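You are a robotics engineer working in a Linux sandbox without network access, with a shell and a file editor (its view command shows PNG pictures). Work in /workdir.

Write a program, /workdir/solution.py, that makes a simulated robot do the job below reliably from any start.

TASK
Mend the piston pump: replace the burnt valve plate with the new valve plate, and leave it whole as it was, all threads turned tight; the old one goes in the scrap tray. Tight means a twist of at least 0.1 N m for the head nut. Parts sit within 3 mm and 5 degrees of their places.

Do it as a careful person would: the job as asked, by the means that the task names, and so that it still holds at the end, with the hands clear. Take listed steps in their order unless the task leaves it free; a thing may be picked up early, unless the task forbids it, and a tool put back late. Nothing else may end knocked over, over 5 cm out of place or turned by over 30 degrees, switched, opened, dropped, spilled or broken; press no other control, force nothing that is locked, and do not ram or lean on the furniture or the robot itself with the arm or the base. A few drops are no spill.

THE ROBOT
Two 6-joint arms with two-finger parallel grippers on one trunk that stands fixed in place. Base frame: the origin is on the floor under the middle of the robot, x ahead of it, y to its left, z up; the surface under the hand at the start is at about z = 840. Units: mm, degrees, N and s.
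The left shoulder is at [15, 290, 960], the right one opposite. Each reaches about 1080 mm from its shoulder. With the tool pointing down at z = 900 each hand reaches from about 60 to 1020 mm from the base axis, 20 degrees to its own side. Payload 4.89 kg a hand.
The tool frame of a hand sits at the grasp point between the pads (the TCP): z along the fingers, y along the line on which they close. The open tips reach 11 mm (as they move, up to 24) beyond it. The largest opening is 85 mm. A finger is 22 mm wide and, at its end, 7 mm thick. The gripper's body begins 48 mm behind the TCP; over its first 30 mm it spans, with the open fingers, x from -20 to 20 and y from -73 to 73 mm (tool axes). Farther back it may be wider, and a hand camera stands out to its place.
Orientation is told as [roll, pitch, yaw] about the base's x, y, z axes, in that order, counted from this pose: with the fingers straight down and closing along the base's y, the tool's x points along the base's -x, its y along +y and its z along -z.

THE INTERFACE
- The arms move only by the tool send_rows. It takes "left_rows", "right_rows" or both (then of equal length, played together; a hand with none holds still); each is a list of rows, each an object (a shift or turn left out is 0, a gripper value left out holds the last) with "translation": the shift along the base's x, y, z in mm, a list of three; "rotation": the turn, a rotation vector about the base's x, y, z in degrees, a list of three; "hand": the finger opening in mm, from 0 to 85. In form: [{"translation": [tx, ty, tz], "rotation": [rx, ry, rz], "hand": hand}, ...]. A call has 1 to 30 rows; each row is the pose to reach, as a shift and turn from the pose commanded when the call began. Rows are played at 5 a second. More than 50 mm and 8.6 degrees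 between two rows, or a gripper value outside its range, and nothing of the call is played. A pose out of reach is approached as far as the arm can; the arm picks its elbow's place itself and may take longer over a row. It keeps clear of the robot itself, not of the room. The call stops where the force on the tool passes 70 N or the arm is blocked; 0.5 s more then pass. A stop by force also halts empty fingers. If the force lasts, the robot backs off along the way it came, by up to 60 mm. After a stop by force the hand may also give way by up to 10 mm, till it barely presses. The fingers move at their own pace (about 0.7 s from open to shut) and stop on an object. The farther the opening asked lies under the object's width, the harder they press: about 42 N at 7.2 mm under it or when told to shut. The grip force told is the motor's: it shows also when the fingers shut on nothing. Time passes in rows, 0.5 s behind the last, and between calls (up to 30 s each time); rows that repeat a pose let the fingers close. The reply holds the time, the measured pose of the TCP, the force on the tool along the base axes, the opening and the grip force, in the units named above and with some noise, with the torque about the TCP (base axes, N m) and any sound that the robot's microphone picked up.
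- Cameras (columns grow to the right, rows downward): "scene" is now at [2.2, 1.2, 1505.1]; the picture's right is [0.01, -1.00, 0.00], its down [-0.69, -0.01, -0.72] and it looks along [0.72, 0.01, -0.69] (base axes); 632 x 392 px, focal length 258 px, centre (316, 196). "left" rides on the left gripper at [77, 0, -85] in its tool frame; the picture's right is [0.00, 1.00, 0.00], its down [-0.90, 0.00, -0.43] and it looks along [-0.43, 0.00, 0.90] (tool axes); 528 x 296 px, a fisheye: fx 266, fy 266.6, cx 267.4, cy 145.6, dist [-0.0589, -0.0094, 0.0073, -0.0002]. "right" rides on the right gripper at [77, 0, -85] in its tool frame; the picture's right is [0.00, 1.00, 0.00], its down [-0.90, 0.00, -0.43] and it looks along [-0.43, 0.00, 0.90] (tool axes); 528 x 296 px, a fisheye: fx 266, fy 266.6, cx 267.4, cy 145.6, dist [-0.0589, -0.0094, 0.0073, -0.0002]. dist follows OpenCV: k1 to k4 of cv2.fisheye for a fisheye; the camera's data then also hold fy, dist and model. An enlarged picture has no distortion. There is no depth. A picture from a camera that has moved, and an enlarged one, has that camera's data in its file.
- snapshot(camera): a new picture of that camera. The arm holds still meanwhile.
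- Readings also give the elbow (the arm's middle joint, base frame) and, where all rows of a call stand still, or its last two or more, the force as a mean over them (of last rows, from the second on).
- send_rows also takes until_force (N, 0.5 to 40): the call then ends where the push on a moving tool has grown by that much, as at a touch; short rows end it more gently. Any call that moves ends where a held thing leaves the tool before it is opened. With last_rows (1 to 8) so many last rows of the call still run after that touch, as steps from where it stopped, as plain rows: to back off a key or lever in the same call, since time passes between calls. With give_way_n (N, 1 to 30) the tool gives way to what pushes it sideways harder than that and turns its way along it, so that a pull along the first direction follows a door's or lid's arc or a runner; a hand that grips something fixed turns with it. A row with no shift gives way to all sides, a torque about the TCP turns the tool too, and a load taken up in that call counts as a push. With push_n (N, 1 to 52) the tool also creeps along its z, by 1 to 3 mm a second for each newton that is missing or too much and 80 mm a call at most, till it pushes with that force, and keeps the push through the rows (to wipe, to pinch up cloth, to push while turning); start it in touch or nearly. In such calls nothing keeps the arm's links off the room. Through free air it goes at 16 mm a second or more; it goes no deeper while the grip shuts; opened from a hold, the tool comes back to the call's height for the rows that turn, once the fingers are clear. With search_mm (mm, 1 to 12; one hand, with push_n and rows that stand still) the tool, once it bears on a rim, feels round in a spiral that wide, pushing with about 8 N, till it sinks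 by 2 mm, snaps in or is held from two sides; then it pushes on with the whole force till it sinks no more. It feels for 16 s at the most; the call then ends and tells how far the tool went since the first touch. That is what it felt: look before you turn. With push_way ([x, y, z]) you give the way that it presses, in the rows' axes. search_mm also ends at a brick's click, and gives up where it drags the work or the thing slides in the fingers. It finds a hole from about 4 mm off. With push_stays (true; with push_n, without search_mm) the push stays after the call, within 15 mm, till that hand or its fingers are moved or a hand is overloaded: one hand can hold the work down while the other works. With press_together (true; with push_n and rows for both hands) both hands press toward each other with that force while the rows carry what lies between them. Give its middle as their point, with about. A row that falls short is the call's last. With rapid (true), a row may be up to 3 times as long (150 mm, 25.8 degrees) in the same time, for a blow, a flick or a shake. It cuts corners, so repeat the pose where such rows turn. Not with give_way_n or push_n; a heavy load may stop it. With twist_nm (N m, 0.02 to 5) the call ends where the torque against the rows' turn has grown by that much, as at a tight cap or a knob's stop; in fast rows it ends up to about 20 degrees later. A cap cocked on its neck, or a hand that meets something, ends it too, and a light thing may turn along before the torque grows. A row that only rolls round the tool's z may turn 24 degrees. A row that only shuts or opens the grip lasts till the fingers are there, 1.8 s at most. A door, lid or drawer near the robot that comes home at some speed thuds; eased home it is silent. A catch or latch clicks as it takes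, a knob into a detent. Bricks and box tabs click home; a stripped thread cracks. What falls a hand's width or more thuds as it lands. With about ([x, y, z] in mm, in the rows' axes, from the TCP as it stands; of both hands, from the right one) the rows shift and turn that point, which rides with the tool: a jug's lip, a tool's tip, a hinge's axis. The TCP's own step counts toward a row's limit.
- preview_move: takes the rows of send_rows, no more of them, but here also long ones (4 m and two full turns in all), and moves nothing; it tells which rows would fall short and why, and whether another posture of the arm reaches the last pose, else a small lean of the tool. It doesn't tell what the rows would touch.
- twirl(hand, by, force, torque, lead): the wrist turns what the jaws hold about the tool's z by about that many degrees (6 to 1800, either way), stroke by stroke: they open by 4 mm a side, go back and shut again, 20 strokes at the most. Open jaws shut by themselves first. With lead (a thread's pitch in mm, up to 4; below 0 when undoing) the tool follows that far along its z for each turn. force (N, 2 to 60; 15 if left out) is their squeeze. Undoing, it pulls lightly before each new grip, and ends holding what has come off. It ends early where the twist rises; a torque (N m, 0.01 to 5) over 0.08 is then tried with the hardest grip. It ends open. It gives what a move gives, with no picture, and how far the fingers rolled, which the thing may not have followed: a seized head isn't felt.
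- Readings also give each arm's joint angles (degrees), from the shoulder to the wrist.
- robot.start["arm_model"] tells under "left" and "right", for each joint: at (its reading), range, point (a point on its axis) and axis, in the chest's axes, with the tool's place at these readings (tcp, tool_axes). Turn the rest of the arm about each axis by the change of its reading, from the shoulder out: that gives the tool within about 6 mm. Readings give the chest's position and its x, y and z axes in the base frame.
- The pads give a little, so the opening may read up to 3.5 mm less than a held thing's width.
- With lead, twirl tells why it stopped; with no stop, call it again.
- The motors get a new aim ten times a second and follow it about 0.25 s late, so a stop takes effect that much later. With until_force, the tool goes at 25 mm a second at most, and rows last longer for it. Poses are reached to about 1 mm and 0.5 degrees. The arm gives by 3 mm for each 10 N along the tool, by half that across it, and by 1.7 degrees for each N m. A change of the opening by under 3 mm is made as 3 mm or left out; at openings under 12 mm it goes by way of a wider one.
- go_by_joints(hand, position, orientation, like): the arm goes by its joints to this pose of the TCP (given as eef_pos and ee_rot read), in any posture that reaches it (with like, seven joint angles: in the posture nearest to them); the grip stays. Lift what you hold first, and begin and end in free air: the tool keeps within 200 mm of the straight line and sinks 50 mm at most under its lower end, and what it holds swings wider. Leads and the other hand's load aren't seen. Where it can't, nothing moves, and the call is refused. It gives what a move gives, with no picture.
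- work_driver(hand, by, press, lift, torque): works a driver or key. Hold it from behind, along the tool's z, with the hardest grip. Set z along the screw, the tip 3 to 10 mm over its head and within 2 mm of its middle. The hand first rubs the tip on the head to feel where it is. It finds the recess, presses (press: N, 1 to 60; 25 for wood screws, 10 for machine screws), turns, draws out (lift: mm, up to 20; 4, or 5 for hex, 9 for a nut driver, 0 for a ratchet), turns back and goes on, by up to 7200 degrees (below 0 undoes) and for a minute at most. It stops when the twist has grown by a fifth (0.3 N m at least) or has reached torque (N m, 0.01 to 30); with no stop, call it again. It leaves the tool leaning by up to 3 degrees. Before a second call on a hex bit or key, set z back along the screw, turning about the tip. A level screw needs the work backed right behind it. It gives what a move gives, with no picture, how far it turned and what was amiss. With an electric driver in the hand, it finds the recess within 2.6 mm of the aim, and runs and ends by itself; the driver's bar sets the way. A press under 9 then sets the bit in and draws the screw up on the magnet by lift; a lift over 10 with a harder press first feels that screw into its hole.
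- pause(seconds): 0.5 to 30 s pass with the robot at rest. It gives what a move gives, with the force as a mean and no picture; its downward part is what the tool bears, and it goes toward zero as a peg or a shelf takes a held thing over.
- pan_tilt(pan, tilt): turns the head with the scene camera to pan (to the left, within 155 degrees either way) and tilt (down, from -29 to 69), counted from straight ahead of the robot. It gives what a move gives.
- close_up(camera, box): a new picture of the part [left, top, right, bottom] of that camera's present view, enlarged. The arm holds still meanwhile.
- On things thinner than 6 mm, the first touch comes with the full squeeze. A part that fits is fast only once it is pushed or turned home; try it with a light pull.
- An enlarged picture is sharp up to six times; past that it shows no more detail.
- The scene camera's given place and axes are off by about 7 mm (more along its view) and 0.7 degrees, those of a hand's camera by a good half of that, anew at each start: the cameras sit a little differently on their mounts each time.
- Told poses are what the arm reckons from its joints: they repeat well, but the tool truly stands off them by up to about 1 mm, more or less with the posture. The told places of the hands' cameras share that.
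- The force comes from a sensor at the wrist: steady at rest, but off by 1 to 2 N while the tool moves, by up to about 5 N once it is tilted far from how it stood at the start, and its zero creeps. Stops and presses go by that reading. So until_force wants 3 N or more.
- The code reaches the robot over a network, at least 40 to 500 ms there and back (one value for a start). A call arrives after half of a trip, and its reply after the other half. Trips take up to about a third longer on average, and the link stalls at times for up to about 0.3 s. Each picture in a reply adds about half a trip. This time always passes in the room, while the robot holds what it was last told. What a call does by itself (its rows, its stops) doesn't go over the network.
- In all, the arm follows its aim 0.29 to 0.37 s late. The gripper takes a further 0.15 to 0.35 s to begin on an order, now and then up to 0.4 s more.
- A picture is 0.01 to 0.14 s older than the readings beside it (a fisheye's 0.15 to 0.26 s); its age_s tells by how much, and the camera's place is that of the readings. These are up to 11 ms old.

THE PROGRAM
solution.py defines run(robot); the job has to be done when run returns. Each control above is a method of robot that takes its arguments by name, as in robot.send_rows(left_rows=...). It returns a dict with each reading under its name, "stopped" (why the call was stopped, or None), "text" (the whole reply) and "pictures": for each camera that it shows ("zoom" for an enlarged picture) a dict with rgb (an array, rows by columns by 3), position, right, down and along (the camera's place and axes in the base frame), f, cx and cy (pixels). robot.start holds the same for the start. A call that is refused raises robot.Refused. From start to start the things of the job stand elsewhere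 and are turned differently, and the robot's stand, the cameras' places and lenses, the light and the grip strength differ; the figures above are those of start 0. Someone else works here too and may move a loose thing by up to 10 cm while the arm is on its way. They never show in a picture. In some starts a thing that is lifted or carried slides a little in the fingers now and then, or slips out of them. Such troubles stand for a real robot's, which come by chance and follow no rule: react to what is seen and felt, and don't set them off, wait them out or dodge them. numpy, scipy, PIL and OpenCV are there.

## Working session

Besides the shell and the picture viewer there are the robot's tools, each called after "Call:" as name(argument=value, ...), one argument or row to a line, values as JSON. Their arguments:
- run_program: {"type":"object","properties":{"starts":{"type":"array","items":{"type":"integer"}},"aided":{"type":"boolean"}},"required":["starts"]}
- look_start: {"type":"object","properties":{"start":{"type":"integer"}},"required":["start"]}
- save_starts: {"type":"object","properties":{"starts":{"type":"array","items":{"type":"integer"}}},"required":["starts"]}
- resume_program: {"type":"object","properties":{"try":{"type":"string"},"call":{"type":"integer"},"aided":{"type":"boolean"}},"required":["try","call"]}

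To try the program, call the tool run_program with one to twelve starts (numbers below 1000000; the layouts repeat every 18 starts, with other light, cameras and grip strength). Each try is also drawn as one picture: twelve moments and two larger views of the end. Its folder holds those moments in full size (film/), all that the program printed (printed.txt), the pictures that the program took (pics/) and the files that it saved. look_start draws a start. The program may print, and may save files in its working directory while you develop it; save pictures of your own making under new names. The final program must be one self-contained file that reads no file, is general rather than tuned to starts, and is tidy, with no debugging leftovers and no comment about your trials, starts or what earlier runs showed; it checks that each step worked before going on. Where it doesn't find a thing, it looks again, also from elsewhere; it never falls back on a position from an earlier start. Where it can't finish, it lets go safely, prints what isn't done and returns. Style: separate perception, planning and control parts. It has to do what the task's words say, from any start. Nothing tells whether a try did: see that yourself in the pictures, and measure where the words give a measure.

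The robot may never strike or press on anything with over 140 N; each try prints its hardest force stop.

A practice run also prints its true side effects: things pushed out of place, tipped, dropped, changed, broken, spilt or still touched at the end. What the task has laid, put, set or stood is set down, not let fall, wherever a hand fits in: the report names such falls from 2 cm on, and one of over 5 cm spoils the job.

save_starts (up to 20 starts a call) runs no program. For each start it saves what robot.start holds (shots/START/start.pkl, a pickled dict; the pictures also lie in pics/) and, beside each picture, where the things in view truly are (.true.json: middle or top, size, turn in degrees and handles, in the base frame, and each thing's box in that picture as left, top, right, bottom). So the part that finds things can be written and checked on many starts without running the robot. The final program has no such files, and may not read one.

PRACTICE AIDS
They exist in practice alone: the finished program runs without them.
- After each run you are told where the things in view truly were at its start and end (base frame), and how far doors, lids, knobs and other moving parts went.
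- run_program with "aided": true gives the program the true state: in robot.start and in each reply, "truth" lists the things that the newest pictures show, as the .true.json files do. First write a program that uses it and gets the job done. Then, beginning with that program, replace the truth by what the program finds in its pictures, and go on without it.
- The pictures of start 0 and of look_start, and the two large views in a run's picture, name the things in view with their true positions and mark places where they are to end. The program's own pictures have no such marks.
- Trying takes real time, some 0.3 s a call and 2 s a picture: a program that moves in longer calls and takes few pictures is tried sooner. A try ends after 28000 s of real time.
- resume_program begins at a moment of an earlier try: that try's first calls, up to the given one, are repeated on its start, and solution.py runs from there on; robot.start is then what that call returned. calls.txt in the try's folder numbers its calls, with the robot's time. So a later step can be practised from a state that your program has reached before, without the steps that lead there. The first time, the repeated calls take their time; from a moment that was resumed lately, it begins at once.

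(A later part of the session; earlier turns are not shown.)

Call:
resume_program(
  try="027_start3",
  call=110,
  aided=true,
)

```text
start 3: the program ran to its end; ended at 1167 s after 253 calls; force stops 0; side effects: ve burnt was dropped, not set down; picture: runs/036_start3/film.png
truly, at the start (base frame, mm): valve plate middle [941.0, -49.0, 857.0], turned 92.0 degrees; pad head middle [725.0, -100.0, 1000.0], turned 180.0 degrees; head nut middle [697.0, -134.0, 1015.0], turned 180.0 degrees; head nut middle [753.0, -134.0, 1015.0], turned 180.0 degrees; head nut middle [759.0, -72.0, 1015.0], turned 180.0 degrees; head nut middle [691.0, -72.0, 1015.0], turned 180.0 degrees; burnt valve plate middle [725.0, -100.0, 983.0], turned 180.0 degrees; scrap top [542.0, -25.0, 846.0], turned 180.0 degrees; vice jaw middle [260.0, -90.0, 910.0], slid to 0.0 (shut 0.0, open 80.0); scrap tray middle [542.0, -25.0, 856.0], turned 180.0 degrees; vice screw bar middle [185.0, -90.0, 886.0], turned to 0.0 degrees (shut 0.0, open 200.0)
truly, at the end (base frame, mm): valve plate middle [725.0, -100.0, 983.0], turned -180.0 degrees; pad head middle [725.0, -99.0, 1000.0], turned 180.0 degrees; head nut middle [364.0, -270.0, 849.0], turned -105.0 degrees; head nut middle [753.0, -134.0, 1015.0], turned 30.0 degrees; head nut middle [369.0, -444.0, 849.0], turned -45.0 degrees; head nut middle [691.0, -72.0, 1015.0], turned 99.0 degrees; burnt valve plate middle [541.0, -27.0, 861.0], turned -165.0 degrees; scrap top [542.0, -25.0, 846.0], turned 180.0 degrees
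truly, parts that move: vice jaw slides from 0 (shut) to 80 (open) mm: 0 at the start, 0 to 0 on the way, 0 at the end; vice screw bar turns from 0 (shut) to 200 (open) degrees: 0 at the start, 0 to 0 on the way, 0 at the end; left carton flap turns from 0 (shut) to 190 (open) degrees: 100 at the start, 100 to 100 on the way, 100 at the end; spare ring pliers grip turns from 0 (shut) to 9 (open) degrees: -0 at the start, -0 to -0 on the way, -0 at the end
24.4 r run_down<screw_on<carry 15 [690.9, -71.1, 1044.0] [-0.1, -0.1, 168.3] F [-0.3, 0.0, -0.2] Tz -0.04 w 19.3 0   real 758
238 1126.0 r fingers<run_down<screw_on 1 [690.9, -71.1, 1044.0] [-0.1, -0.1, 168.2] F [-0.5, -0.3, -0.3] Tz -0.04 w 12.8 26   real 759
239 1130.8 r run_down<screw_on<carry 13 [691.2, -71.5, 1043.0] [-0.2, 0.1, -131.6] F [-1.0, -0.5, 0.7] Tz -0.02 w 12.8 26   real 769
240 1135.0 r run_down<screw_on<carry 15 [690.8, -71.0, 1043.9] [0.0, 0.2, 168.4] F [-0.2, 0.4, -0.3] Tz -0.03 w 19.3 0   real 774
241 1136.6 r fingers<run_down<screw_on 1 [690.8, -71.1, 1043.8] [0.1, 0.2, 168.3] F [0.0, -0.6, -0.1] Tz -0.02 w 12.8 26   real 776
242 1140.2 r run_down<screw_on<carry 13 [691.2, -71.5, 1042.9] [-0.2, 0.1, -131.8] F [-0.7, -0.5, 0.0] Tz -0.02 w 12.8 26   real 784
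243 1144.6 r run_down<screw_on<carry 15 [690.9, -71.1, 1044.0] [-0.1, -0.1, 168.4] F [0.0, 0.3, 0.2] Tz -0.04 w 19.3 0   real 788
244 1146.1 r fingers<run_down<screw_on 1 [690.9, -71.1, 1044.0] [-0.1, -0.1, 168.4] F [0.2, 0.8, 0.0] Tz -0.04 w 12.8 26   real 790
245 1149.3 r run_down<screw_on<carry 30 [691.1, -70.7, 1043.8] [0.0, 0.1, 109.4] F [0.0, 0.0, -0.3] Tz -0.12 w 12.8 26 TWIST  real 797
246 1150.9 r tighten<run_down<screw_on 3 [691.1, -70.7, 1043.8] [0.1, 0.1, 107.3] F [0.9, 0.2, 0.1] Tz 0.09 w 12.8 26   real 803
247 1152.6 r tighten<run_down<screw_on 3 [691.2, -70.7, 1043.8] [0.1, 0.1, 104.9] F [0.3, -0.4, 0.1] Tz 0.1 w 12.8 26   real 809
248 1154.2 r tighten<run_down<screw_on 3 [691.2, -70.7, 1043.8] [0.0, 0.1, 102.5] F [0.4, 0.5, -0.1] Tz 0.12 w 12.8 26   real 814
249 1155.8 r tighten<run_down<screw_on 3 [691.2, -70.6, 1043.8] [0.0, 0.1, 100.0] F [-0.1, 0.3, 0.0] Tz 0.14 w 13.1 26   real 819
250 1157.3 r tighten<run_down<screw_on 3 [691.2, -70.6, 1043.8] [0.0, 0.1, 97.5] F [0.2, 0.3, -0.3] Tz 0.15 w 13.1 26   real 825
251 1159.4 r release<screw_on<carry 3 [691.2, -70.7, 1065.6] [0.0, 0.1, 97.0] F [-0.3, -0.1, -0.2] Tz -0.04 w 19.6 0   real 829
      T ['head nut', [364.0, -270.0, 849.0], -105.0, 0, [840.0, 858.0]]
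      T ['head nut', [753.0, -134.0, 1015.0], 30.0, 0, [1006.0, 1024.0]]
      T ['head nut', [369.0, -444.0, 849.0], -45.0, 0, [840.0, 858.0]]
      T ['head nut', [691.0, -72.0, 1015.0], 99.0, 0, [1006.0, 1024.0]]
DONE
252 1160.5 r move<back_out<rest 1 [691.0, -70.6, 1069.7] [0.1, 0.1, 97.0] F [-0.2, 0.0, -0.2] Tz -0.04 w 19.6 0   real 830
253 1166.6 r move<travel<rest 25 [359.9, -479.9, 1289.1] [0.1, 0.0, -36.9] F [0.3, 0.5, -0.5] Tz -0.03 w 19.6 0   real 834
```

```bash
cd /workdir; grep -E "^==|DROP|^Look|^Try|measure_fallen|measure_nut|clasp|feel<lay|feel<fit|feel<lift|is_seated|  T .*(burnt|pad|oil)" runs/036_start3/printed.txt | grep -v "> None" | sed 's/ F \[.*Tz [-0-9.]*//; s/real.*//; s/, 0.0, 0.0\]\]//' | cut -c1-135
```

```text
== 8 take off the head after call 0
3 499.1 r fingers<clasp<lift_off 1 [725.2, -99.0, 1033.4] [-0.1, 0.1, 90.1] w 25.9 26   
4 502.1 r feel<lift_off<take 10 [724.9, -99.5, 1079.4] [-0.1, 0.1, 90.1] w 25.9 26   
DROP at [ 648. -174. 1106.   15.    0.    0.]
Looking for the head: dev drop.
    measure_fallen [[560.8, -334.6, 842.6, 0.0, 0.0, 0.0], 14] -> [561.73, -334.99, 839.39, -36.63, -0.65, 0.42] 0.6s
15 526.4 r fingers<clasp<pick 1 [563.5, -333.8, 901.5] [0.0, 0.2, 53.3] w 25.9 26   
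20 542.6 r feel<lay<park 10 [455.1, -364.2, 901.5] [0.0, -0.1, 15.5] w 25.9 26 TOUCH  
      T ['pad head', [454.0, -365.0, 868.0], 105.0, 0, [840.0, 896.0]]
== 9 take off the oil baffle after call 22
25 556.8 r fingers<clasp<lift_off 1 [725.2, -99.6, 1012.0] [0.1, 0.0, -0.2] w 41.9 26   
26 559.1 r feel<lift_off<take 7 [725.1, -99.7, 1041.9] [0.1, 0.0, -0.2] w 41.9 26   
DROP at [ 725.  -99. 1069.    0.    0.    0.]
Looking for the oil baffle: dev drop.
31 close_up close_up<measure<is_seated {'camera': 'right', 'box': [209, 69, 310, 170]} 
34 575.9 r fingers<clasp<lift_off 1 [725.1, -99.5, 1011.9] [0.1, 0.0, 0.0] w 43.2 26   
35 578.2 r feel<lift_off<take 7 [725.0, -99.5, 1042.8] [0.1, 0.0, 0.0] w 43.2 26   
38 587.4 r feel<lay<park 10 [559.9, -159.4, 866.2] [0.0, -0.1, 15.4] w 43.2 26 TOUCH  
      T ['oil baffle', [560.0, -160.0, 847.0], -172.0, 0, [842.0, 853.0]]
== 10 find the scrap tray after call 40
== 11 scrap the burnt valve plate after call 42
45 606.3 r fingers<clasp<lift_off 1 [725.2, -99.3, 1001.5] [0.0, 0.3, 0.3] w 16.7 26   
46 609.4 r feel<lift_off<take 10 [725.4, -99.3, 1051.3] [0.1, 0.3, 0.3] w 16.7 26   
DROP at [ 626.  -60. 1078.   15.    0.    0.]
Looking for the burnt valve plate: dev drop.
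    measure_fallen [[584.2, -22.1, 868.6, 0.0, 0.0, 0.0], 14] -> [586.42, -19.65, 861.96, 13.39, -0.25, -16.74] 0.6s
    measure_fallen [[586.42, -19.65, 861.96, 13.39, -0.25, -16.74], 14] -> [587.96, -19.2, 862.47, 373.31, -0.11, -16.79] 0.7s
57 632.4 r fingers<clasp<pick 1 [578.1, -19.4, 894.3] [-4.2, -16.3, 13.8] w 16.7 26   
62 646.0 r feel<lay<park 10 [595.2, -294.5, 874.1] [0.1, 0.0, 15.2] w 16.7 26 TOUCH  
69 660.4 r fingers<clasp<pick 1 [595.9, -293.9, 873.7] [0.1, 0.1, 15.6] w 17.3 25   
74 673.7 r feel<lay<lay_in_tray 10 [541.5, -25.7, 880.0] [-0.2, -0.2, 15.2] w 16.7 26 TOUCH  
      T ['burnt valve plate', [541.0, -27.0, 861.0], -165.0, 0, [846.0, 877.0]]
== 12 fetch the new valve plate after call 76
82 698.2 l fingers<clasp<pick 1 [932.4, -44.5, 876.5] [0.1, -22.6, -27.8] w 16.7 26   
87 711.5 l feel<lay<park 10 [587.0, -290.4, 874.6] [-0.2, -22.7, -28.1] w 16.7 26 TOUCH  
      T ['burnt valve plate', [541.0, -27.0, 861.0], -165.0, 0, [846.0, 877.0]]
== 13 fit the new valve plate after call 89
95 734.1 r fingers<clasp<pick 1 [597.1, -293.5, 873.6] [0.0, 0.0, -88.0] w 16.7 26   
DROP at [ 725.  -99. 1078.    0.    0.    0.]
Looking for the new valve plate: dev drop.
102 close_up close_up<measure<is_seated {'camera': 'right', 'box': [181, 24, 342, 185]} 
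104 close_up close_up<measure<is_seated {'camera': 'right', 'box': [181, 23, 343, 185]} 
    measure_fallen [[716.7, -110.7, 1011.6, 0.0, 0.0, 0.0], 14] -> [716.51, -110.12, 1015.21, 0.95, -0.11, 0.65] 0.6s
    measure_fallen [[716.51, -110.12, 1015.21, 0.95, -0.11, 0.65], 14] -> [716.44, -110.03, 1015.05, 0.95, 0.05, 0.62] 0.6s
112 769.9 r fingers<clasp<pick 1 [716.8, -110.1, 1047.8] [-0.1, 0.6, 0.8] w 16.7 26   
117 782.3 r feel<lay<park 10 [595.4, -294.3, 873.2] [-0.1, 0.1, 15.4] w 16.7 26 TOUCH  
124 797.1 r fingers<clasp<pick 1 [596.0, -294.3, 873.7] [-0.1, 0.1, 15.4] w 16.7 26   
128 808.5 r feel<fit<carry 10 [725.3, -98.9, 1042.6] [0.1, -0.2, 0.4] w 16.7 26   
129 811.6 r feel<fit<carry 10 [725.4, -99.0, 1002.0] [0.1, -0.2, 0.3] w 16.7 25 TOUCH  
      T ['burnt valve plate', [541.0, -27.0, 861.0], -165.0, 0, [846.0, 877.0]]
== 14 fit the oil baffle after call 130
135 825.7 r fingers<clasp<pick 1 [560.0, -159.1, 866.8] [0.0, 0.0, 15.4] w 43.2 26   
DROP at [ 725.  -99. 1069.    0.    0.    0.]
Looking for the oil baffle: dev drop.
142 close_up close_up<measure<is_seated {'camera': 'right', 'box': [210, 70, 311, 171]} 
145 847.9 r fingers<clasp<lift_off 1 [725.1, -99.2, 1011.8] [-0.1, -0.2, -0.3] w 41.9 26   
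146 850.3 r feel<lift_off<take 7 [725.3, -99.4, 1042.7] [-0.1, -0.2, -0.3] w 41.9 25   
148 855.0 r feel<fit<carry 10 [725.0, -99.3, 1017.2] [-0.1, -0.2, 0.2] w 41.9 26   
149 856.8 r feel<fit<carry 3 [725.0, -99.2, 1011.5] [-0.1, -0.2, 0.2] w 41.9 26 TOUCH  
      T ['oil baffle', [725.0, -100.0, 992.0], -179.0, 0, [987.0, 998.0]]
== 15 fit the head after call 150
155 871.5 r fingers<clasp<pick 1 [454.2, -364.2, 901.3] [-0.1, 0.0, 15.5] w 25.9 26   
159 885.1 r feel<fit<carry 9 [725.4, -99.0, 1070.1] [0.1, 0.1, 90.1] w 25.9 26   
160 887.9 r feel<fit<carry 9 [725.3, -99.2, 1033.7] [0.0, 0.1, 90.1] w 25.9 26 TOUCH  
      T ['pad head', [725.0, -99.0, 1000.0], -180.0, 0, [972.0, 1028.0]]
== 16 screw on the head nut after call 161
    measure_nut [[424.04, -249.0], 840.6] -> ['K0', [424.5, -248.73, 840.6, 75.21 0.2s
166 903.1 r fingers<clasp<pick 1 [424.9, -249.0, 873.9] [-0.1, 0.2, 15.3] w 12.8 26   
DROP at [ 753. -133. 1063.  162.    0.    0.]
Looking for the head nut: dev drop.
173 close_up close_up<measure<is_seated {'camera': 'right', 'box': [218, 90, 298, 170]} 
175 close_up close_up<measure<is_seated {'camera': 'right', 'box': [219, 91, 299, 171]} 
    measure_nut [[753.42, -131.16], 1010.1] -> ['K0', [753.3, -130.61, 1010.1, 42.37 0.2s
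178 938.4 r fingers<clasp<undo 1 [753.5, -133.3, 1044.1] [-0.2, 0.2, -119.8] w 14.8 25   
== 17 screw on the head nut after call 212
    measure_nut [[414.43, -488.12], 840.6] -> ['K0', [414.7, -488.41, 840.6, 15.09 0.2s
217 1053.9 r fingers<clasp<pick 1 [415.1, -488.5, 873.6] [0.0, 0.0, -44.6] w 12.8 26   
```

```bash
cd /workdir; wc -l src/*.py; cat dev/build.sh; cat dev/log.py dev/full.py; cat src/a_model.py
```

```text
  148 src/a_model.py
  354 src/b_perception.py
  237 src/c_planning.py
  130 src/d_control.py
  614 src/e_job.py
 1483 total
#!/bin/bash
# build.sh [extra files...]
cd /workdir; cat src/a_model.py src/b_perception.py src/c_planning.py src/d_control.py src/e_job.py "$@" > solution.py; python3 -m py_compile solution.py && wc -l solution.py
# ---- dev logging ----
import time as _time
class _Log:
    def __init__(s, r): s._r = r; s.start = r.start; s.Refused = r.Refused; s.n = 0; s.truth = r.start.get('truth'); s.t0 = _time.time()
    def __getattr__(s, name):
        f = getattr(s._r, name)
        def call(**kw):
            import sys
            fr = sys._getframe(1); who = []
            while fr:
                if fr.f_code.co_name not in ('_send', 'send', 'play', '<genexpr>', 'glide', 'run', '_run', '<module>', '_run_code', '_run_module_as_main'): who.append(fr.f_code.co_name)
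                fr = fr.f_back
            r = f(**kw); s.n += 1
            if r.get('truth'): s.truth = r['truth']
            w = '<'.join(who[:3])
            if name == 'send_rows':
                k = 'left' if 'left_rows' in kw else 'right'
                st = (r['stopped'] or '')
                st = 'TWIST' if 'torque grew' in st else 'TOUCH' if 'changed by as much' in st else st[:200]
                ex = {a: b for a, b in r.items() if not a.startswith(('left', 'right', 'chest', 'head', 'pictures', 'stopped')) and a not in ('t', 'text', 'truth')}
                print(s.n, r['t'], k[0], w, len(kw[k + '_rows']), r[k + '_eef_pos'], r[k + '_ee_rot'], 'F', r[k + '_ft_force'], 'Tz', r[k + '_torque'][2], 'w', r[k + '_width'], round(r[k + '_grip_force']), st, ex or '', 'real', round(_time.time() - s.t0))
            else:
                print(s.n, name, w, kw, 'real', round(_time.time() - s.t0))
            return r
        return call
def _truth(robot, *names):
    for t in robot.truth or []:
        if any(n in t['name'] for n in names): print('      T', [v for k, v in t.items() if k not in ('box', 'size')])
def _spy(name):
    f = globals()[name]
    def g(*a, **k):
        t = _time.time(); r = f(*a, **k)
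        def sh(v):
            if isinstance(v, (tuple, list)): return [sh(x) for x in v]
            return np.round(v, 2).tolist() if isinstance(v, (np.ndarray, float)) else 'K%d' % v.tipped if isinstance(v, Kind) else v
        print('   ', name, [sh(x) for x in a[1:] if isinstance(x, (np.ndarray, float, int))], '->', sh(r), '%.1fs' % (_time.time() - t)); return r
    globals()[name] = g
for _n in ('find_pump', 'find_tray', 'measure_disc', 'measure_fallen', 'calibrate', 'measure_nut', 'find_nuts'): _spy(_n)
_run=run
def run(robot):
    robot=_Log(robot)
    st=Job.steps
    def steps(self):
        def w(what,how):
            def f():
                print('==',what);how()
                if 'find' not in what: _truth(robot,'valve','oil','pad','nut','tray')
            return f
        return [(a,w(a,b)) for a,b in st(self)]
    Job.steps=steps
    try: _run(robot)
    finally: Job.steps=st
"""Replace the burnt valve plate of the piston pump.

One arm undoes the four head nuts, lays head and oil baffle aside, puts the burnt plate in
the scrap tray, fits the new plate and builds the pump up again.

The file has five parts: the model, perception, planning, control and the job itself.
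Units are mm, degrees, N and N m. A pose is [x, y, z, yaw, lean about x, lean about y].
"""
from copy import copy
from dataclasses import dataclass, replace
from functools import partial
from itertools import product

import cv2
import numpy as np
from scipy.optimize import least_squares, minimize
from scipy.spatial.transform import Rotation

# ======================================================================================
# Model: the shapes of robot and parts
# ======================================================================================

BENCH = 840.0           # rough height of the bench, refined by touch
MAT = 2.0               # thickness of the mat
TIP = 24.8              # reach of the nearly shut fingertips beyond the TCP
OPEN = 85.0
YAW_RANGE = 168.0       # usable roll of the hand to either side of the arm's azimuth

# Heights on the pump, above the bench.
PLATE_SEAT, HEAD_SEAT, BAFFLE_SEAT, NUT_SEAT = 128.0, 132.0, 147.0, 166.0
PIN_TOP, STUD_TOP, PUMP_TOP = 159.0, 175.0, 192.0
PUMP_RADIUS, LUG_RADIUS = 62.0, 78.0
BASE_SIDE = TRAY_SIDE = 150.0
BASE_TOP, TRAY_FLOOR, TRAY_RIM = 12.0, 6.0, 30.0

STUD_CIRCLE = 44.0
STUD_ANGLES = (40.0, 230.0, 140.0, 310.0)       # crosswise; uneven, so parts fit one way only
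PITCH = 1.25
CAP_OFFSET = 10.5                               # red cap at -y, blue cap at +y of the head


class Trouble(Exception):
    """A step did not work."""


class Lost(Trouble):
    """A part has left the fingers, or is not where they reach for it."""


def heading(angle):
    angle = np.radians(angle)
    return np.stack([np.cos(angle), np.sin(angle)], -1)


def bearing(vector):
    return np.degrees(np.arctan2(vector[1], vector[0]))


def turned(xy, angle):
    xy = np.asarray(xy, float)
    return xy[..., :1] * heading(angle) + xy[..., 1:2] * heading(angle + 90)


def wrap(angle, period=360.0):
    return (angle + period / 2) % period - period / 2


def distance(a, b):
    return np.linalg.norm(np.asarray(a, float)[..., :2] - np.asarray(b, float)[..., :2], axis=-1)


def pose(xy, z, yaw, lean=(0.0, 0.0)):
    return np.array([xy[0], xy[1], z, yaw, *lean], float)


def shifted(start, xy=(0.0, 0.0), z=0.0, yaw=0.0):
    return start + pose(xy, z, yaw)


def at_height(start, z):
    return shifted(start, z=z - start[2])


def rotation(where):
    """The turn of a pose as a matrix: first its yaw, then its lean."""
    lean = Rotation.from_rotvec([where[4], where[5], 0], degrees=True)
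    return (lean * Rotation.from_euler("z", where[3], degrees=True)).as_matrix()


def tool_axes(where):
    """The tool's x, y and z in the base frame, as columns."""
    return rotation(where) * [-1, 1, -1]


@dataclass(frozen=True)
class Kind:
    """A sort of part. Heights count from its foot."""
    height: float
    radius: float
    seat: float             # height of its foot on the pump, above the bench
    hold: float             # height of the TCP while it is held
    width: float            # finger opening while it is held
    opening: float          # finger opening on the way to it
    grip_yaw: float         # yaw of the hand against the part's own angle ...
    grip_step: float        # ... and the step in which that grip repeats
    rough_step: float       # the step in which there is a grip that does for fetching it
    room: float             # radius to keep free round it on the bench
    circles: tuple = ()     # round edges seen from above as (x, y, z, radius), the rim first
    tipped: float = 0.0     # how far it has fallen over toward its own angle

    def rim(self, place):
        """The middle of the topmost wide edge of such a part at that pose."""
        return place[:3] + [0, 0, self.circles[0][2] if self.circles else 0]


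HOLES = tuple((*STUD_CIRCLE * heading(a), 4.0, 4.6) for a in STUD_ANGLES)
PORTS = tuple((*36.0 * heading(a), 4.0, 3.2) for a in (0, 90, 180, 270))
PLATE = Kind(height=31, radius=53, seat=PLATE_SEAT, hold=33, width=16.7, opening=30,
             grip_yaw=0, grip_step=180, rough_step=60, room=65, circles=((0, 0, 4.0, 53.0), *HOLES, *PORTS))
HEAD = Kind(height=56, radius=53, seat=HEAD_SEAT, hold=61, width=25.8, opening=42,
            grip_yaw=90, grip_step=180, rough_step=90, room=80,
            circles=((0, 0, 34.0, 53.0), (0, -CAP_OFFSET, 56.0, 8.5), (0, CAP_OFFSET, 56.0, 8.5)))
BAFFLE = Kind(height=11, radius=22, seat=BAFFLE_SEAT, hold=24, width=42.2, opening=54,
              grip_yaw=0, grip_step=180, rough_step=45, room=50,
              circles=((0, 0, 11.0, 21.1), (0, 0, 11.0, 5.4)))
NUT = Kind(height=18, radius=8.5, seat=NUT_SEAT, hold=33, width=12.9, opening=26,
           grip_yaw=0, grip_step=60, rough_step=60, room=24)
LYING_NUT = replace(NUT, tipped=94, hold=27.3, width=14.2, opening=32, grip_step=360, rough_step=180, room=70)
UPTURNED_NUT = replace(LYING_NUT, tipped=180, hold=31, grip_step=60, rough_step=60)
NUTS = NUT, LYING_NUT, UPTURNED_NUT


@dataclass(eq=False)
class Part:
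    """One part and where it was last seen or put."""
    name: str
    kind: Kind
    place: np.ndarray = None    # pose of the middle of its foot
    on_pump: bool = False
    askew: bool = False         # it does not stand flat on the bench
    home: np.ndarray = None     # its place on the pump
    booked: np.ndarray = None   # circles on the bench that are kept free for it, its own first

    @property
    def xy(self):
        return self.place[:2]
```

```bash
cd /workdir; cat src/b_perception.py
```

```text
# ======================================================================================
# Perception: from pictures to places
# ======================================================================================

NO_FIX = np.zeros(7)


class View:
    """A picture with its camera. `fix` corrects the mount: shift, turn and focal length."""

    def __init__(self, picture, fix=NO_FIX):
        self.picture = picture
        left, _, right = np.linalg.svd(np.array([picture[k] for k in ("right", "down", "along")]).T)
        axes = left @ right
        self.origin = np.asarray(picture["position"], float) + axes @ fix[:3]
        self.axes = axes @ Rotation.from_rotvec(fix[3:6], degrees=True).as_matrix()
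        self.focal = (1 + fix[6]) * np.array([picture["f"], picture.get("fy", picture["f"])])
        self.centre = np.array([picture["cx"], picture["cy"]])

    def seen_from(self, place):
        """The same view in the frame of a part at that pose."""
        local, turn = copy(self), rotation(place)
        local.origin, local.axes = (self.origin - place[:3]) @ turn, turn.T @ self.axes
        return local

    def project(self, points):
        local = (np.asarray(points, float) - self.origin) @ self.axes
        flat = local[..., :2] / np.maximum(local[..., 2:], 1.0)
        if "dist" in self.picture:
            spread = np.linalg.norm(flat, axis=-1, keepdims=True) + 1e-12
            angle = np.arctan(spread)
            flat = flat / spread * angle * np.polyval([*self.picture["dist"][::-1], 1], angle ** 2)
        return flat * self.focal + self.centre

    def on_plane(self, pixels, z):
        """Where the rays of an undistorted picture meet the level z."""
        rays = np.c_[(pixels - self.centre) / self.focal, np.ones(len(pixels))] @ self.axes.T
        return self.origin[:2] + rays[:, :2] * ((z - self.origin[2]) / rays[:, 2:])

    def colours(self, xy, z):
        """The colours seen at a 2-D array of points on the level z."""
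        pixels = self.project(np.dstack([xy, np.full(xy.shape[:2], z)])).astype(np.float32)
        rgb = np.asarray(self.picture["rgb"], np.float32)
        return cv2.remap(rgb, pixels[..., 0], pixels[..., 1], cv2.INTER_LINEAR)


class Chart:
    """A square of the level z as if seen from straight above; columns are x, rows are y."""

    def __init__(self, view, centre, half, z, cell):
        steps = np.arange(-half, half + cell / 2, cell)
        self.cell = cell
        self.xy = np.dstack(np.meshgrid(centre[0] + steps, centre[1] + steps))
        self.rgb = view.colours(self.xy, z)

    def sample(self, layer, xy):
        cells = ((xy - self.xy[0, 0]) / self.cell).reshape(len(xy), -1, 2).astype(np.float32)
        found = cv2.remap(layer.astype(np.float32), cells[..., 0], cells[..., 1], cv2.INTER_LINEAR)
        return found.reshape(xy.shape[:-1])

    def tinted(self, tint):
        """Mask of the cells that have one of the bench's colours, in light or shade."""
        red, green, blue = cv2.split(cv2.GaussianBlur(self.rgb, (0, 0), 0.8) + 3)
        if tint == "green":
            return (green > 1.3 * red) & (green > 1.07 * blue)
        if tint == "red":
            return (red > 1.7 * green) & (red > 1.7 * blue)
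        if tint == "blue":
            return (blue > 1.6 * red) & (blue > 1.15 * green)
        return (red > 1.22 * blue) & (green > 1.1 * blue) & (red > 0.98 * green) & (red < 1.6 * green)

    def blobs(self, mask):
        """The connected pieces of a mask, the largest first."""
        count, labels, stats, _ = cv2.connectedComponentsWithStats(mask.astype(np.uint8))
        order = sorted(range(1, count), key=lambda i: -stats[i, cv2.CC_STAT_AREA])
        return [labels == i for i in order[:40]]

    def room(self, mask):
        """For each cell, the distance to the nearest cell outside the mask."""
        return self.cell * cv2.distanceTransform(mask.astype(np.uint8), cv2.DIST_L2, 5)

    def roundness(self, radius):
        """For each cell, how much of a circle round it is lined by edges (up to 1)."""
        smooth = cv2.GaussianBlur(np.log(self.rgb + 25), (0, 0), 1.2)
        along_x = cv2.Sobel(smooth, cv2.CV_32F, 1, 0) / 8
        along_y = cv2.Sobel(smooth, cv2.CV_32F, 0, 1) / 8
        strength = (along_x ** 2 + along_y ** 2).sum(2) + 0.04 ** 2
        doubled = (along_x ** 2 - along_y ** 2).sum(2), 2 * (along_x * along_y).sum(2)
        size = int(radius / self.cell) + 3
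        rows, columns = np.mgrid[-size:size + 1, -size:size + 1]
        ring = np.exp(-(np.hypot(rows, columns) - radius / self.cell) ** 2)
        ring, twice = ring / ring.sum(), 2 * np.arctan2(rows, columns)
        return sum(cv2.filter2D(layer / strength, -1, ring * wave(twice), borderType=cv2.BORDER_CONSTANT)
                   for layer, wave in zip(doubled, (np.cos, np.sin)))


def in_square(xy, centre, angle, side):
    return np.abs(turned(xy - centre, -angle)).max(-1) < side / 2


def find_pump(view):
    """Rough place of the pump in a scene picture: the square blue base on the green mat."""
    chart = Chart(view, (700, 0), 900, BENCH + 8, 5.0)
    blue, green = (chart.tinted(tint).astype(np.float32) for tint in ("blue", "green"))
    steps = chart.cell * np.arange(-32, 33)
    window = np.dstack(np.meshgrid(steps, steps))

    def share(layer, area):
        return cv2.filter2D(layer, -1, area / area.sum(), borderType=cv2.BORDER_CONSTANT)

    score = np.zeros(blue.shape)
    for angle in range(0, 90, 9):
        base = in_square(window, 0, angle, BASE_SIDE)
        margin = in_square(window, 0, angle, BASE_SIDE + 50) & ~base
        score = np.maximum(score, np.minimum(share(blue - green, base), share(green - blue, margin)))
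    if score.max() < 0.08:
        return None
    best = chart.xy.reshape(-1, 2)[score.argmax()]
    return chart.xy[(score > 0.85 * score.max()) & (distance(chart.xy, best) < 60)].mean(0)


def find_tray(view, near, within):
    """Middle and angle of the red tray, and whether all of it is in view."""
    chart = Chart(view, near, within + TRAY_SIDE, BENCH + TRAY_RIM - 8, 3.0)
    for piece in chart.blobs(chart.tinted("red"))[:1]:
        if piece.sum() * chart.cell ** 2 > 0.1 * TRAY_SIDE ** 2:
            middle, size, angle = cv2.minAreaRect(chart.xy[piece].astype(np.float32))
            return np.array(middle), angle, bool(np.abs(np.array(size) - TRAY_SIDE).max() < 16)
    return None


def bare_bench(view, near):
    """A chart of the bench with the masks of bare mat and of bare mat or wood."""
    chart = Chart(view, near, 640, BENCH, 5.0)
    mat = chart.tinted("green")
    bare = cv2.morphologyEx((mat | chart.tinted("wood")).astype(np.uint8), cv2.MORPH_CLOSE, np.ones((4, 4))) > 0
    pale = (chart.rgb.min(2) > 150) & (chart.rgb[..., 0] > 1.03 * chart.rgb[..., 2])
    glare = pale & (chart.room(bare | pale) > 30)       # paper is pale too, but has print close by
    return chart, cv2.morphologyEx(mat.astype(np.uint8), cv2.MORPH_OPEN, np.ones((3, 3))) > 0, bare | glare


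def find_discs(view, kind, near, foot, within, count=1):
    """The likeliest middles of a round part near a place, as (likeness, place)."""
    _, _, z, radius = kind.circles[0]
    chart = Chart(view, near, within + radius + 8, foot + z, 1.0 if within < 60 else 1.5)
    score = chart.roundness(radius) * (distance(chart.xy, near) <= within)
    found = []
    while len(found) < count and score.max() > 0.22:
        found.append((score.max(), chart.xy.reshape(-1, 2)[score.argmax()]))
        score = score * (distance(chart.xy, found[-1][1]) > radius)
    return found


def find_fallen(view, kind, near, bench, within, possible):
    """Rough poses of a round part, on the bench or on something else, that are `possible`; the likeliest first."""
    found = [(score - rise / 1000, pose(xy, bench + rise, 0)) for rise in np.arange(2, PUMP_TOP + 6, 13)
             for score, xy in find_discs(view, kind, near, bench + rise, within, count=4)]
    spots, sights = [], []
    for _, spot in sorted(found, key=lambda item: -item[0]):
        sight = view.project(kind.rim(spot))
        if possible(spot) and all(distance(sight, other) > 12 for other in sights):
            spots.append(spot)
            sights.append(sight)
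    return spots


def head_angle(view, xy, foot):
    """The head's angle, from its red and blue caps."""
    chart = Chart(view, xy, 30, foot + HEAD.height, 0.5)
    red, _, blue = cv2.split(chart.rgb + 10)
    redness = cv2.blur((red - blue) / (red + blue), (15, 15))
    angles = np.arange(360.0)
    arms = CAP_OFFSET * heading(angles + 90)
    score = np.minimum(chart.sample(redness, xy - arms), -chart.sample(redness, xy + arms))
    if score.max() < 0.06:
        return None
    return bearing(heading(angles[score > 0.7 * score.max()]).sum(0))


def plate_angle(view, xy, foot):
    """A valve plate's angle, from the uneven ring of its holes."""
    _, _, z, radius = HOLES[0]
    chart = Chart(view, xy, 56, foot + z, 0.5)
    holes = cv2.dilate(chart.roundness(radius), np.ones((3, 3)))
    angles = np.arange(0.0, 360.0, 0.5)
    score = np.mean([chart.sample(holes, xy + STUD_CIRCLE * heading(angles + a)) for a in STUD_ANGLES], 0)
    best = angles[score.argmax()]
    rival = score[np.abs(wrap(angles - best)) > 20].max()
    return best if score.max() > max(0.3, rival + 0.06) else None


def spoke_count(radius):
    return 90 if radius > 20 else 24


def edge_pixels(view, kind, place, span):
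    """For each circle of a part at that pose: the pixels of the edges near it."""
    view, found = view.seen_from(place), []
    for x, y, z, radius in kind.circles:
        reach = min(span, radius / 2)
        offsets = np.arange(-reach - 0.4, reach + 0.45, 0.1)
        spokes = heading(np.linspace(0, 360, spoke_count(radius), endpoint=False))
        xy = (x, y) + spokes[:, None] * (radius + offsets)[:, None]
        colours = cv2.GaussianBlur(view.colours(xy, z), (9, 1), 2.0)
        change = np.linalg.norm(colours[:, 8:] - colours[:, :-8], axis=2)
        edges = xy[np.arange(len(xy)), change.argmax(1) + 4][change.max(1) > 10]
        found.append(view.project(np.c_[edges, np.full(len(edges), z)]))
    return found


def edge_errors(view, kind, place, pixels):
    """How far each edge lies from its circle, circle by circle."""
    view = view.seen_from(place)
    return [distance(view.on_plane(edges, z), (x, y)) - radius for (x, y, z, radius), edges in zip(kind.circles, pixels)]


def support(view, kind, place, slack=0.6):
    """For each circle of a part at that pose: the share of it along which an edge is seen."""
    errors = edge_errors(view, kind, place, edge_pixels(view, kind, place, 0.9 + slack))
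    return np.array([(np.abs(own) < slack).sum() / spoke_count(circle[3]) for own, circle in zip(errors, kind.circles)])


def measure_disc(view, kind, guess, within, slack=0.6, askew=False):
    """Pose of a head, plate or baffle near a guess, in an enlarged picture, or None.

    Unless it may lie askew, it is taken to have the guessed level and lean.
    """
    def errors(change):
        return np.concatenate([*edge_errors(view, kind, place + change @ freedom, pixels), change / 100])

    local, freedom = view.seen_from(guess), np.eye(6 if askew else 4, 6)
    found = find_discs(local, kind, (0, 0), 0, within)
    if not found:
        return None
    xy = found[0][1]
    angle = 0 if kind is BAFFLE else (head_angle if kind is HEAD else plate_angle)(local, xy, 0)
    if angle is None:
        return None
    place = guess + np.r_[rotation(guess) @ [*xy, 0], angle, 0, 0]
    for span in (2.5 + slack, 1.5 + slack, 0.9 + slack):
        pixels = edge_pixels(view, kind, place, span)
        if len(pixels[0]) < 30:
            return None
        place = place + least_squares(errors, np.zeros(len(freedom)), loss="cauchy", f_scale=slack / 2).x @ freedom
    shares, sight = support(view, kind, place, slack), kind.rim(place) - view.origin
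    if askew:
        return place if shares.mean() > 0.6 else None
    if shares[0] < 0.4 or abs(place[2] - guess[2]) > 12 * slack:
        return None
    return place + np.r_[sight * (guess[2] - place[2]) / sight[2], 0, 0, 0]


def measure_fallen(view, kind, guess, within):
    """As measure_disc, for a part that may lie askew or a little higher or lower than guessed."""
    def likeness(one):
        found = find_discs(view.seen_from(one), kind, (0, 0), 0, within)
        return found[0][0] - 0.004 * np.hypot(*one[4:]) if found else 0

    leans = (-18, -9, 0, 9, 18)
    guesses = [guess + (0, 0, rise, 0, *lean) for rise in (-8, 0, 8) for lean in product(leans, leans)]
    places = (measure_disc(view, kind, one, within, askew=True) for one in sorted(guesses, key=likeness)[:-5:-1])
    return next((place for place in places if place is not None), None)


def calibrate(pictures, places, foot, known=None):
    """A hand camera's mount and the head's pose, from views all round the head.

    With the head's pose known, one view will do. Returns fix, pose and how far the views disagree.
    """
    places = [at_height(own, foot) for own in places]
    place = pose(np.mean(places, 0), foot, bearing(heading(np.array(places)[:, 3]).sum(0))) if known is None else known
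    fix, freedom = NO_FIX, np.eye(6)[[0, 1, 3] if known is None else []]

    def errors(values):
        rows = [edge_errors(View(picture, values[:7]), HEAD, place + values[7:] @ freedom, edges)
                for picture, edges in zip(pictures, pixels)]
        doubts = values[:7] / [10, 10, 10, 1, 1, 1, 0.002]
        return np.concatenate([*(circle for row in rows for circle in row), doubts])

    for span in (4.0, 2.0, 1.5):
        pixels = [edge_pixels(View(picture, fix), HEAD, own, span) for picture, own in zip(pictures, places)]
        solved = least_squares(errors, np.r_[fix, np.zeros(len(freedom))], loss="soft_l1", f_scale=span / 10).x
        fix, place = solved[:7], place + solved[7:] @ freedom
        places = [place] * len(pictures)
    checks = [measure_disc(View(picture, fix), HEAD, place, 6) for picture in pictures]
    return fix, place, np.median([np.inf if own is None else distance(own, place) for own in checks])


def blackness(chart):
    """Two layers from -1 to 1: where a small thing is black, and where it is black or gleams grey."""
    def closed(layer, span):
        smooth = cv2.GaussianBlur(layer, (0, 0), span / 35 / chart.cell)
        return cv2.morphologyEx(smooth, cv2.MORPH_CLOSE, np.ones((int(span / chart.cell),) * 2))

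    level, colour = chart.rgb.max(2) + 1, np.ptp(chart.rgb, axis=2)
    untinted = closed((9 + chart.rgb[..., 0] - 0.85 * level) / 5, 4)      # shadows on mat and base keep their tint
    black = np.minimum((0.45 - level / closed(level, 35)) / 0.12, untinted)
    grey = np.minimum((0.4 * closed(colour, 35) - 4 - colour) / 6, (170 - level) / 20)
    return np.clip([black, np.maximum(black, grey)], -1, 1)


def find_nuts(view, near, foot, within):
    """Rough places of the nut-sized black spots near a place, the nearest first."""
    chart = Chart(view, near, within + 30, foot + NUT.height / 2, 1.0)
    black, dark = blackness(chart) > 0
    pieces = chart.blobs(cv2.morphologyEx(dark.astype(np.uint8), cv2.MORPH_OPEN, np.ones((5, 5))))
    spots = [chart.xy[piece] for piece in pieces if 130 < piece.sum() < 620 and black[piece].mean() > 0.4]
    places = [spot.mean(0) for spot in spots if distance(spot, spot.mean(0)).max() < 20]
    return sorted((xy for xy in places if distance(xy, near) <= within), key=lambda xy: distance(xy, near))


def nut_solids(kind, angle):
    """Corners of a nut's flange and hexagon, from the point of the surface under its middle."""
    flange, hexagon = NUT.radius * heading(np.arange(0, 360, 15)), 7.5 * heading(np.arange(0, 360, 60))
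    turn = Rotation.from_euler("yz", [kind.tipped, angle], degrees=True)
    solids = [turn.apply(np.vstack([np.c_[ring, np.full(len(ring), z - NUT.height / 2)] for z in levels]))
              for ring, levels in ((flange, (0, 2.5)), (hexagon, (2.5, NUT.height)))]
    return [corners - [0, 0, np.vstack(solids)[:, 2].min()] for corners in solids]


def measure_nut(view, near, level):
    """Posture and pose of a nut from its outline, or None."""
    chart = Chart(view, near, 26, level + NUT.height / 2, 0.2)
    black = blackness(chart)[1]

    def outline(kind, place):
        drawn = np.zeros(black.shape, np.uint8)
        for corners in nut_solids(kind, place[2]):
            xy = view.on_plane(view.project(corners + [*place[:2], level]), level + NUT.height / 2)
            cells = np.round(16 * (xy - chart.xy[0, 0]) / chart.cell).astype(np.int32)
            cv2.fillConvexPoly(drawn, cv2.convexHull(cells), 255, cv2.LINE_AA, 4)
        return drawn / 255

    def refine(kind, angle):
        start = np.r_[near, angle]
        simplex = start + np.vstack([np.zeros(3), np.diag([1.5, 1.5, kind.grip_step / 12 + 7])])
        result = minimize(lambda place: -(outline(kind, place) * black).sum(), start, method="Nelder-Mead",
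                          options={"initial_simplex": simplex, "xatol": 0.05, "fatol": 5})
        return result.fun, kind, result.x

    fits = [refine(kind, angle) for kind in NUTS for angle in np.linspace(0, kind.grip_step, 5)[1:]]
    _, kind, place = min(fits, key=lambda fit: fit[0])
    inside = outline(kind, place) > 0.5
    dark = (black > 0) & (chart.room(~inside) < 4)
    return (kind, pose(place, level, place[2])) if (inside & dark).sum() > 0.8 * (inside | dark).sum() else None


def measure_part(view, kind, guess, within, askew):
    """Posture and pose of any part near a guess, in an enlarged picture, or None."""
    if kind in NUTS:
        spots = find_nuts(view, guess[:2], guess[2], within)
        return next(filter(None, (measure_nut(view, xy, guess[2]) for xy in spots)), None)
    place = (measure_fallen if askew else measure_disc)(view, kind, guess, within)
    return None if place is None else (kind, place)
```

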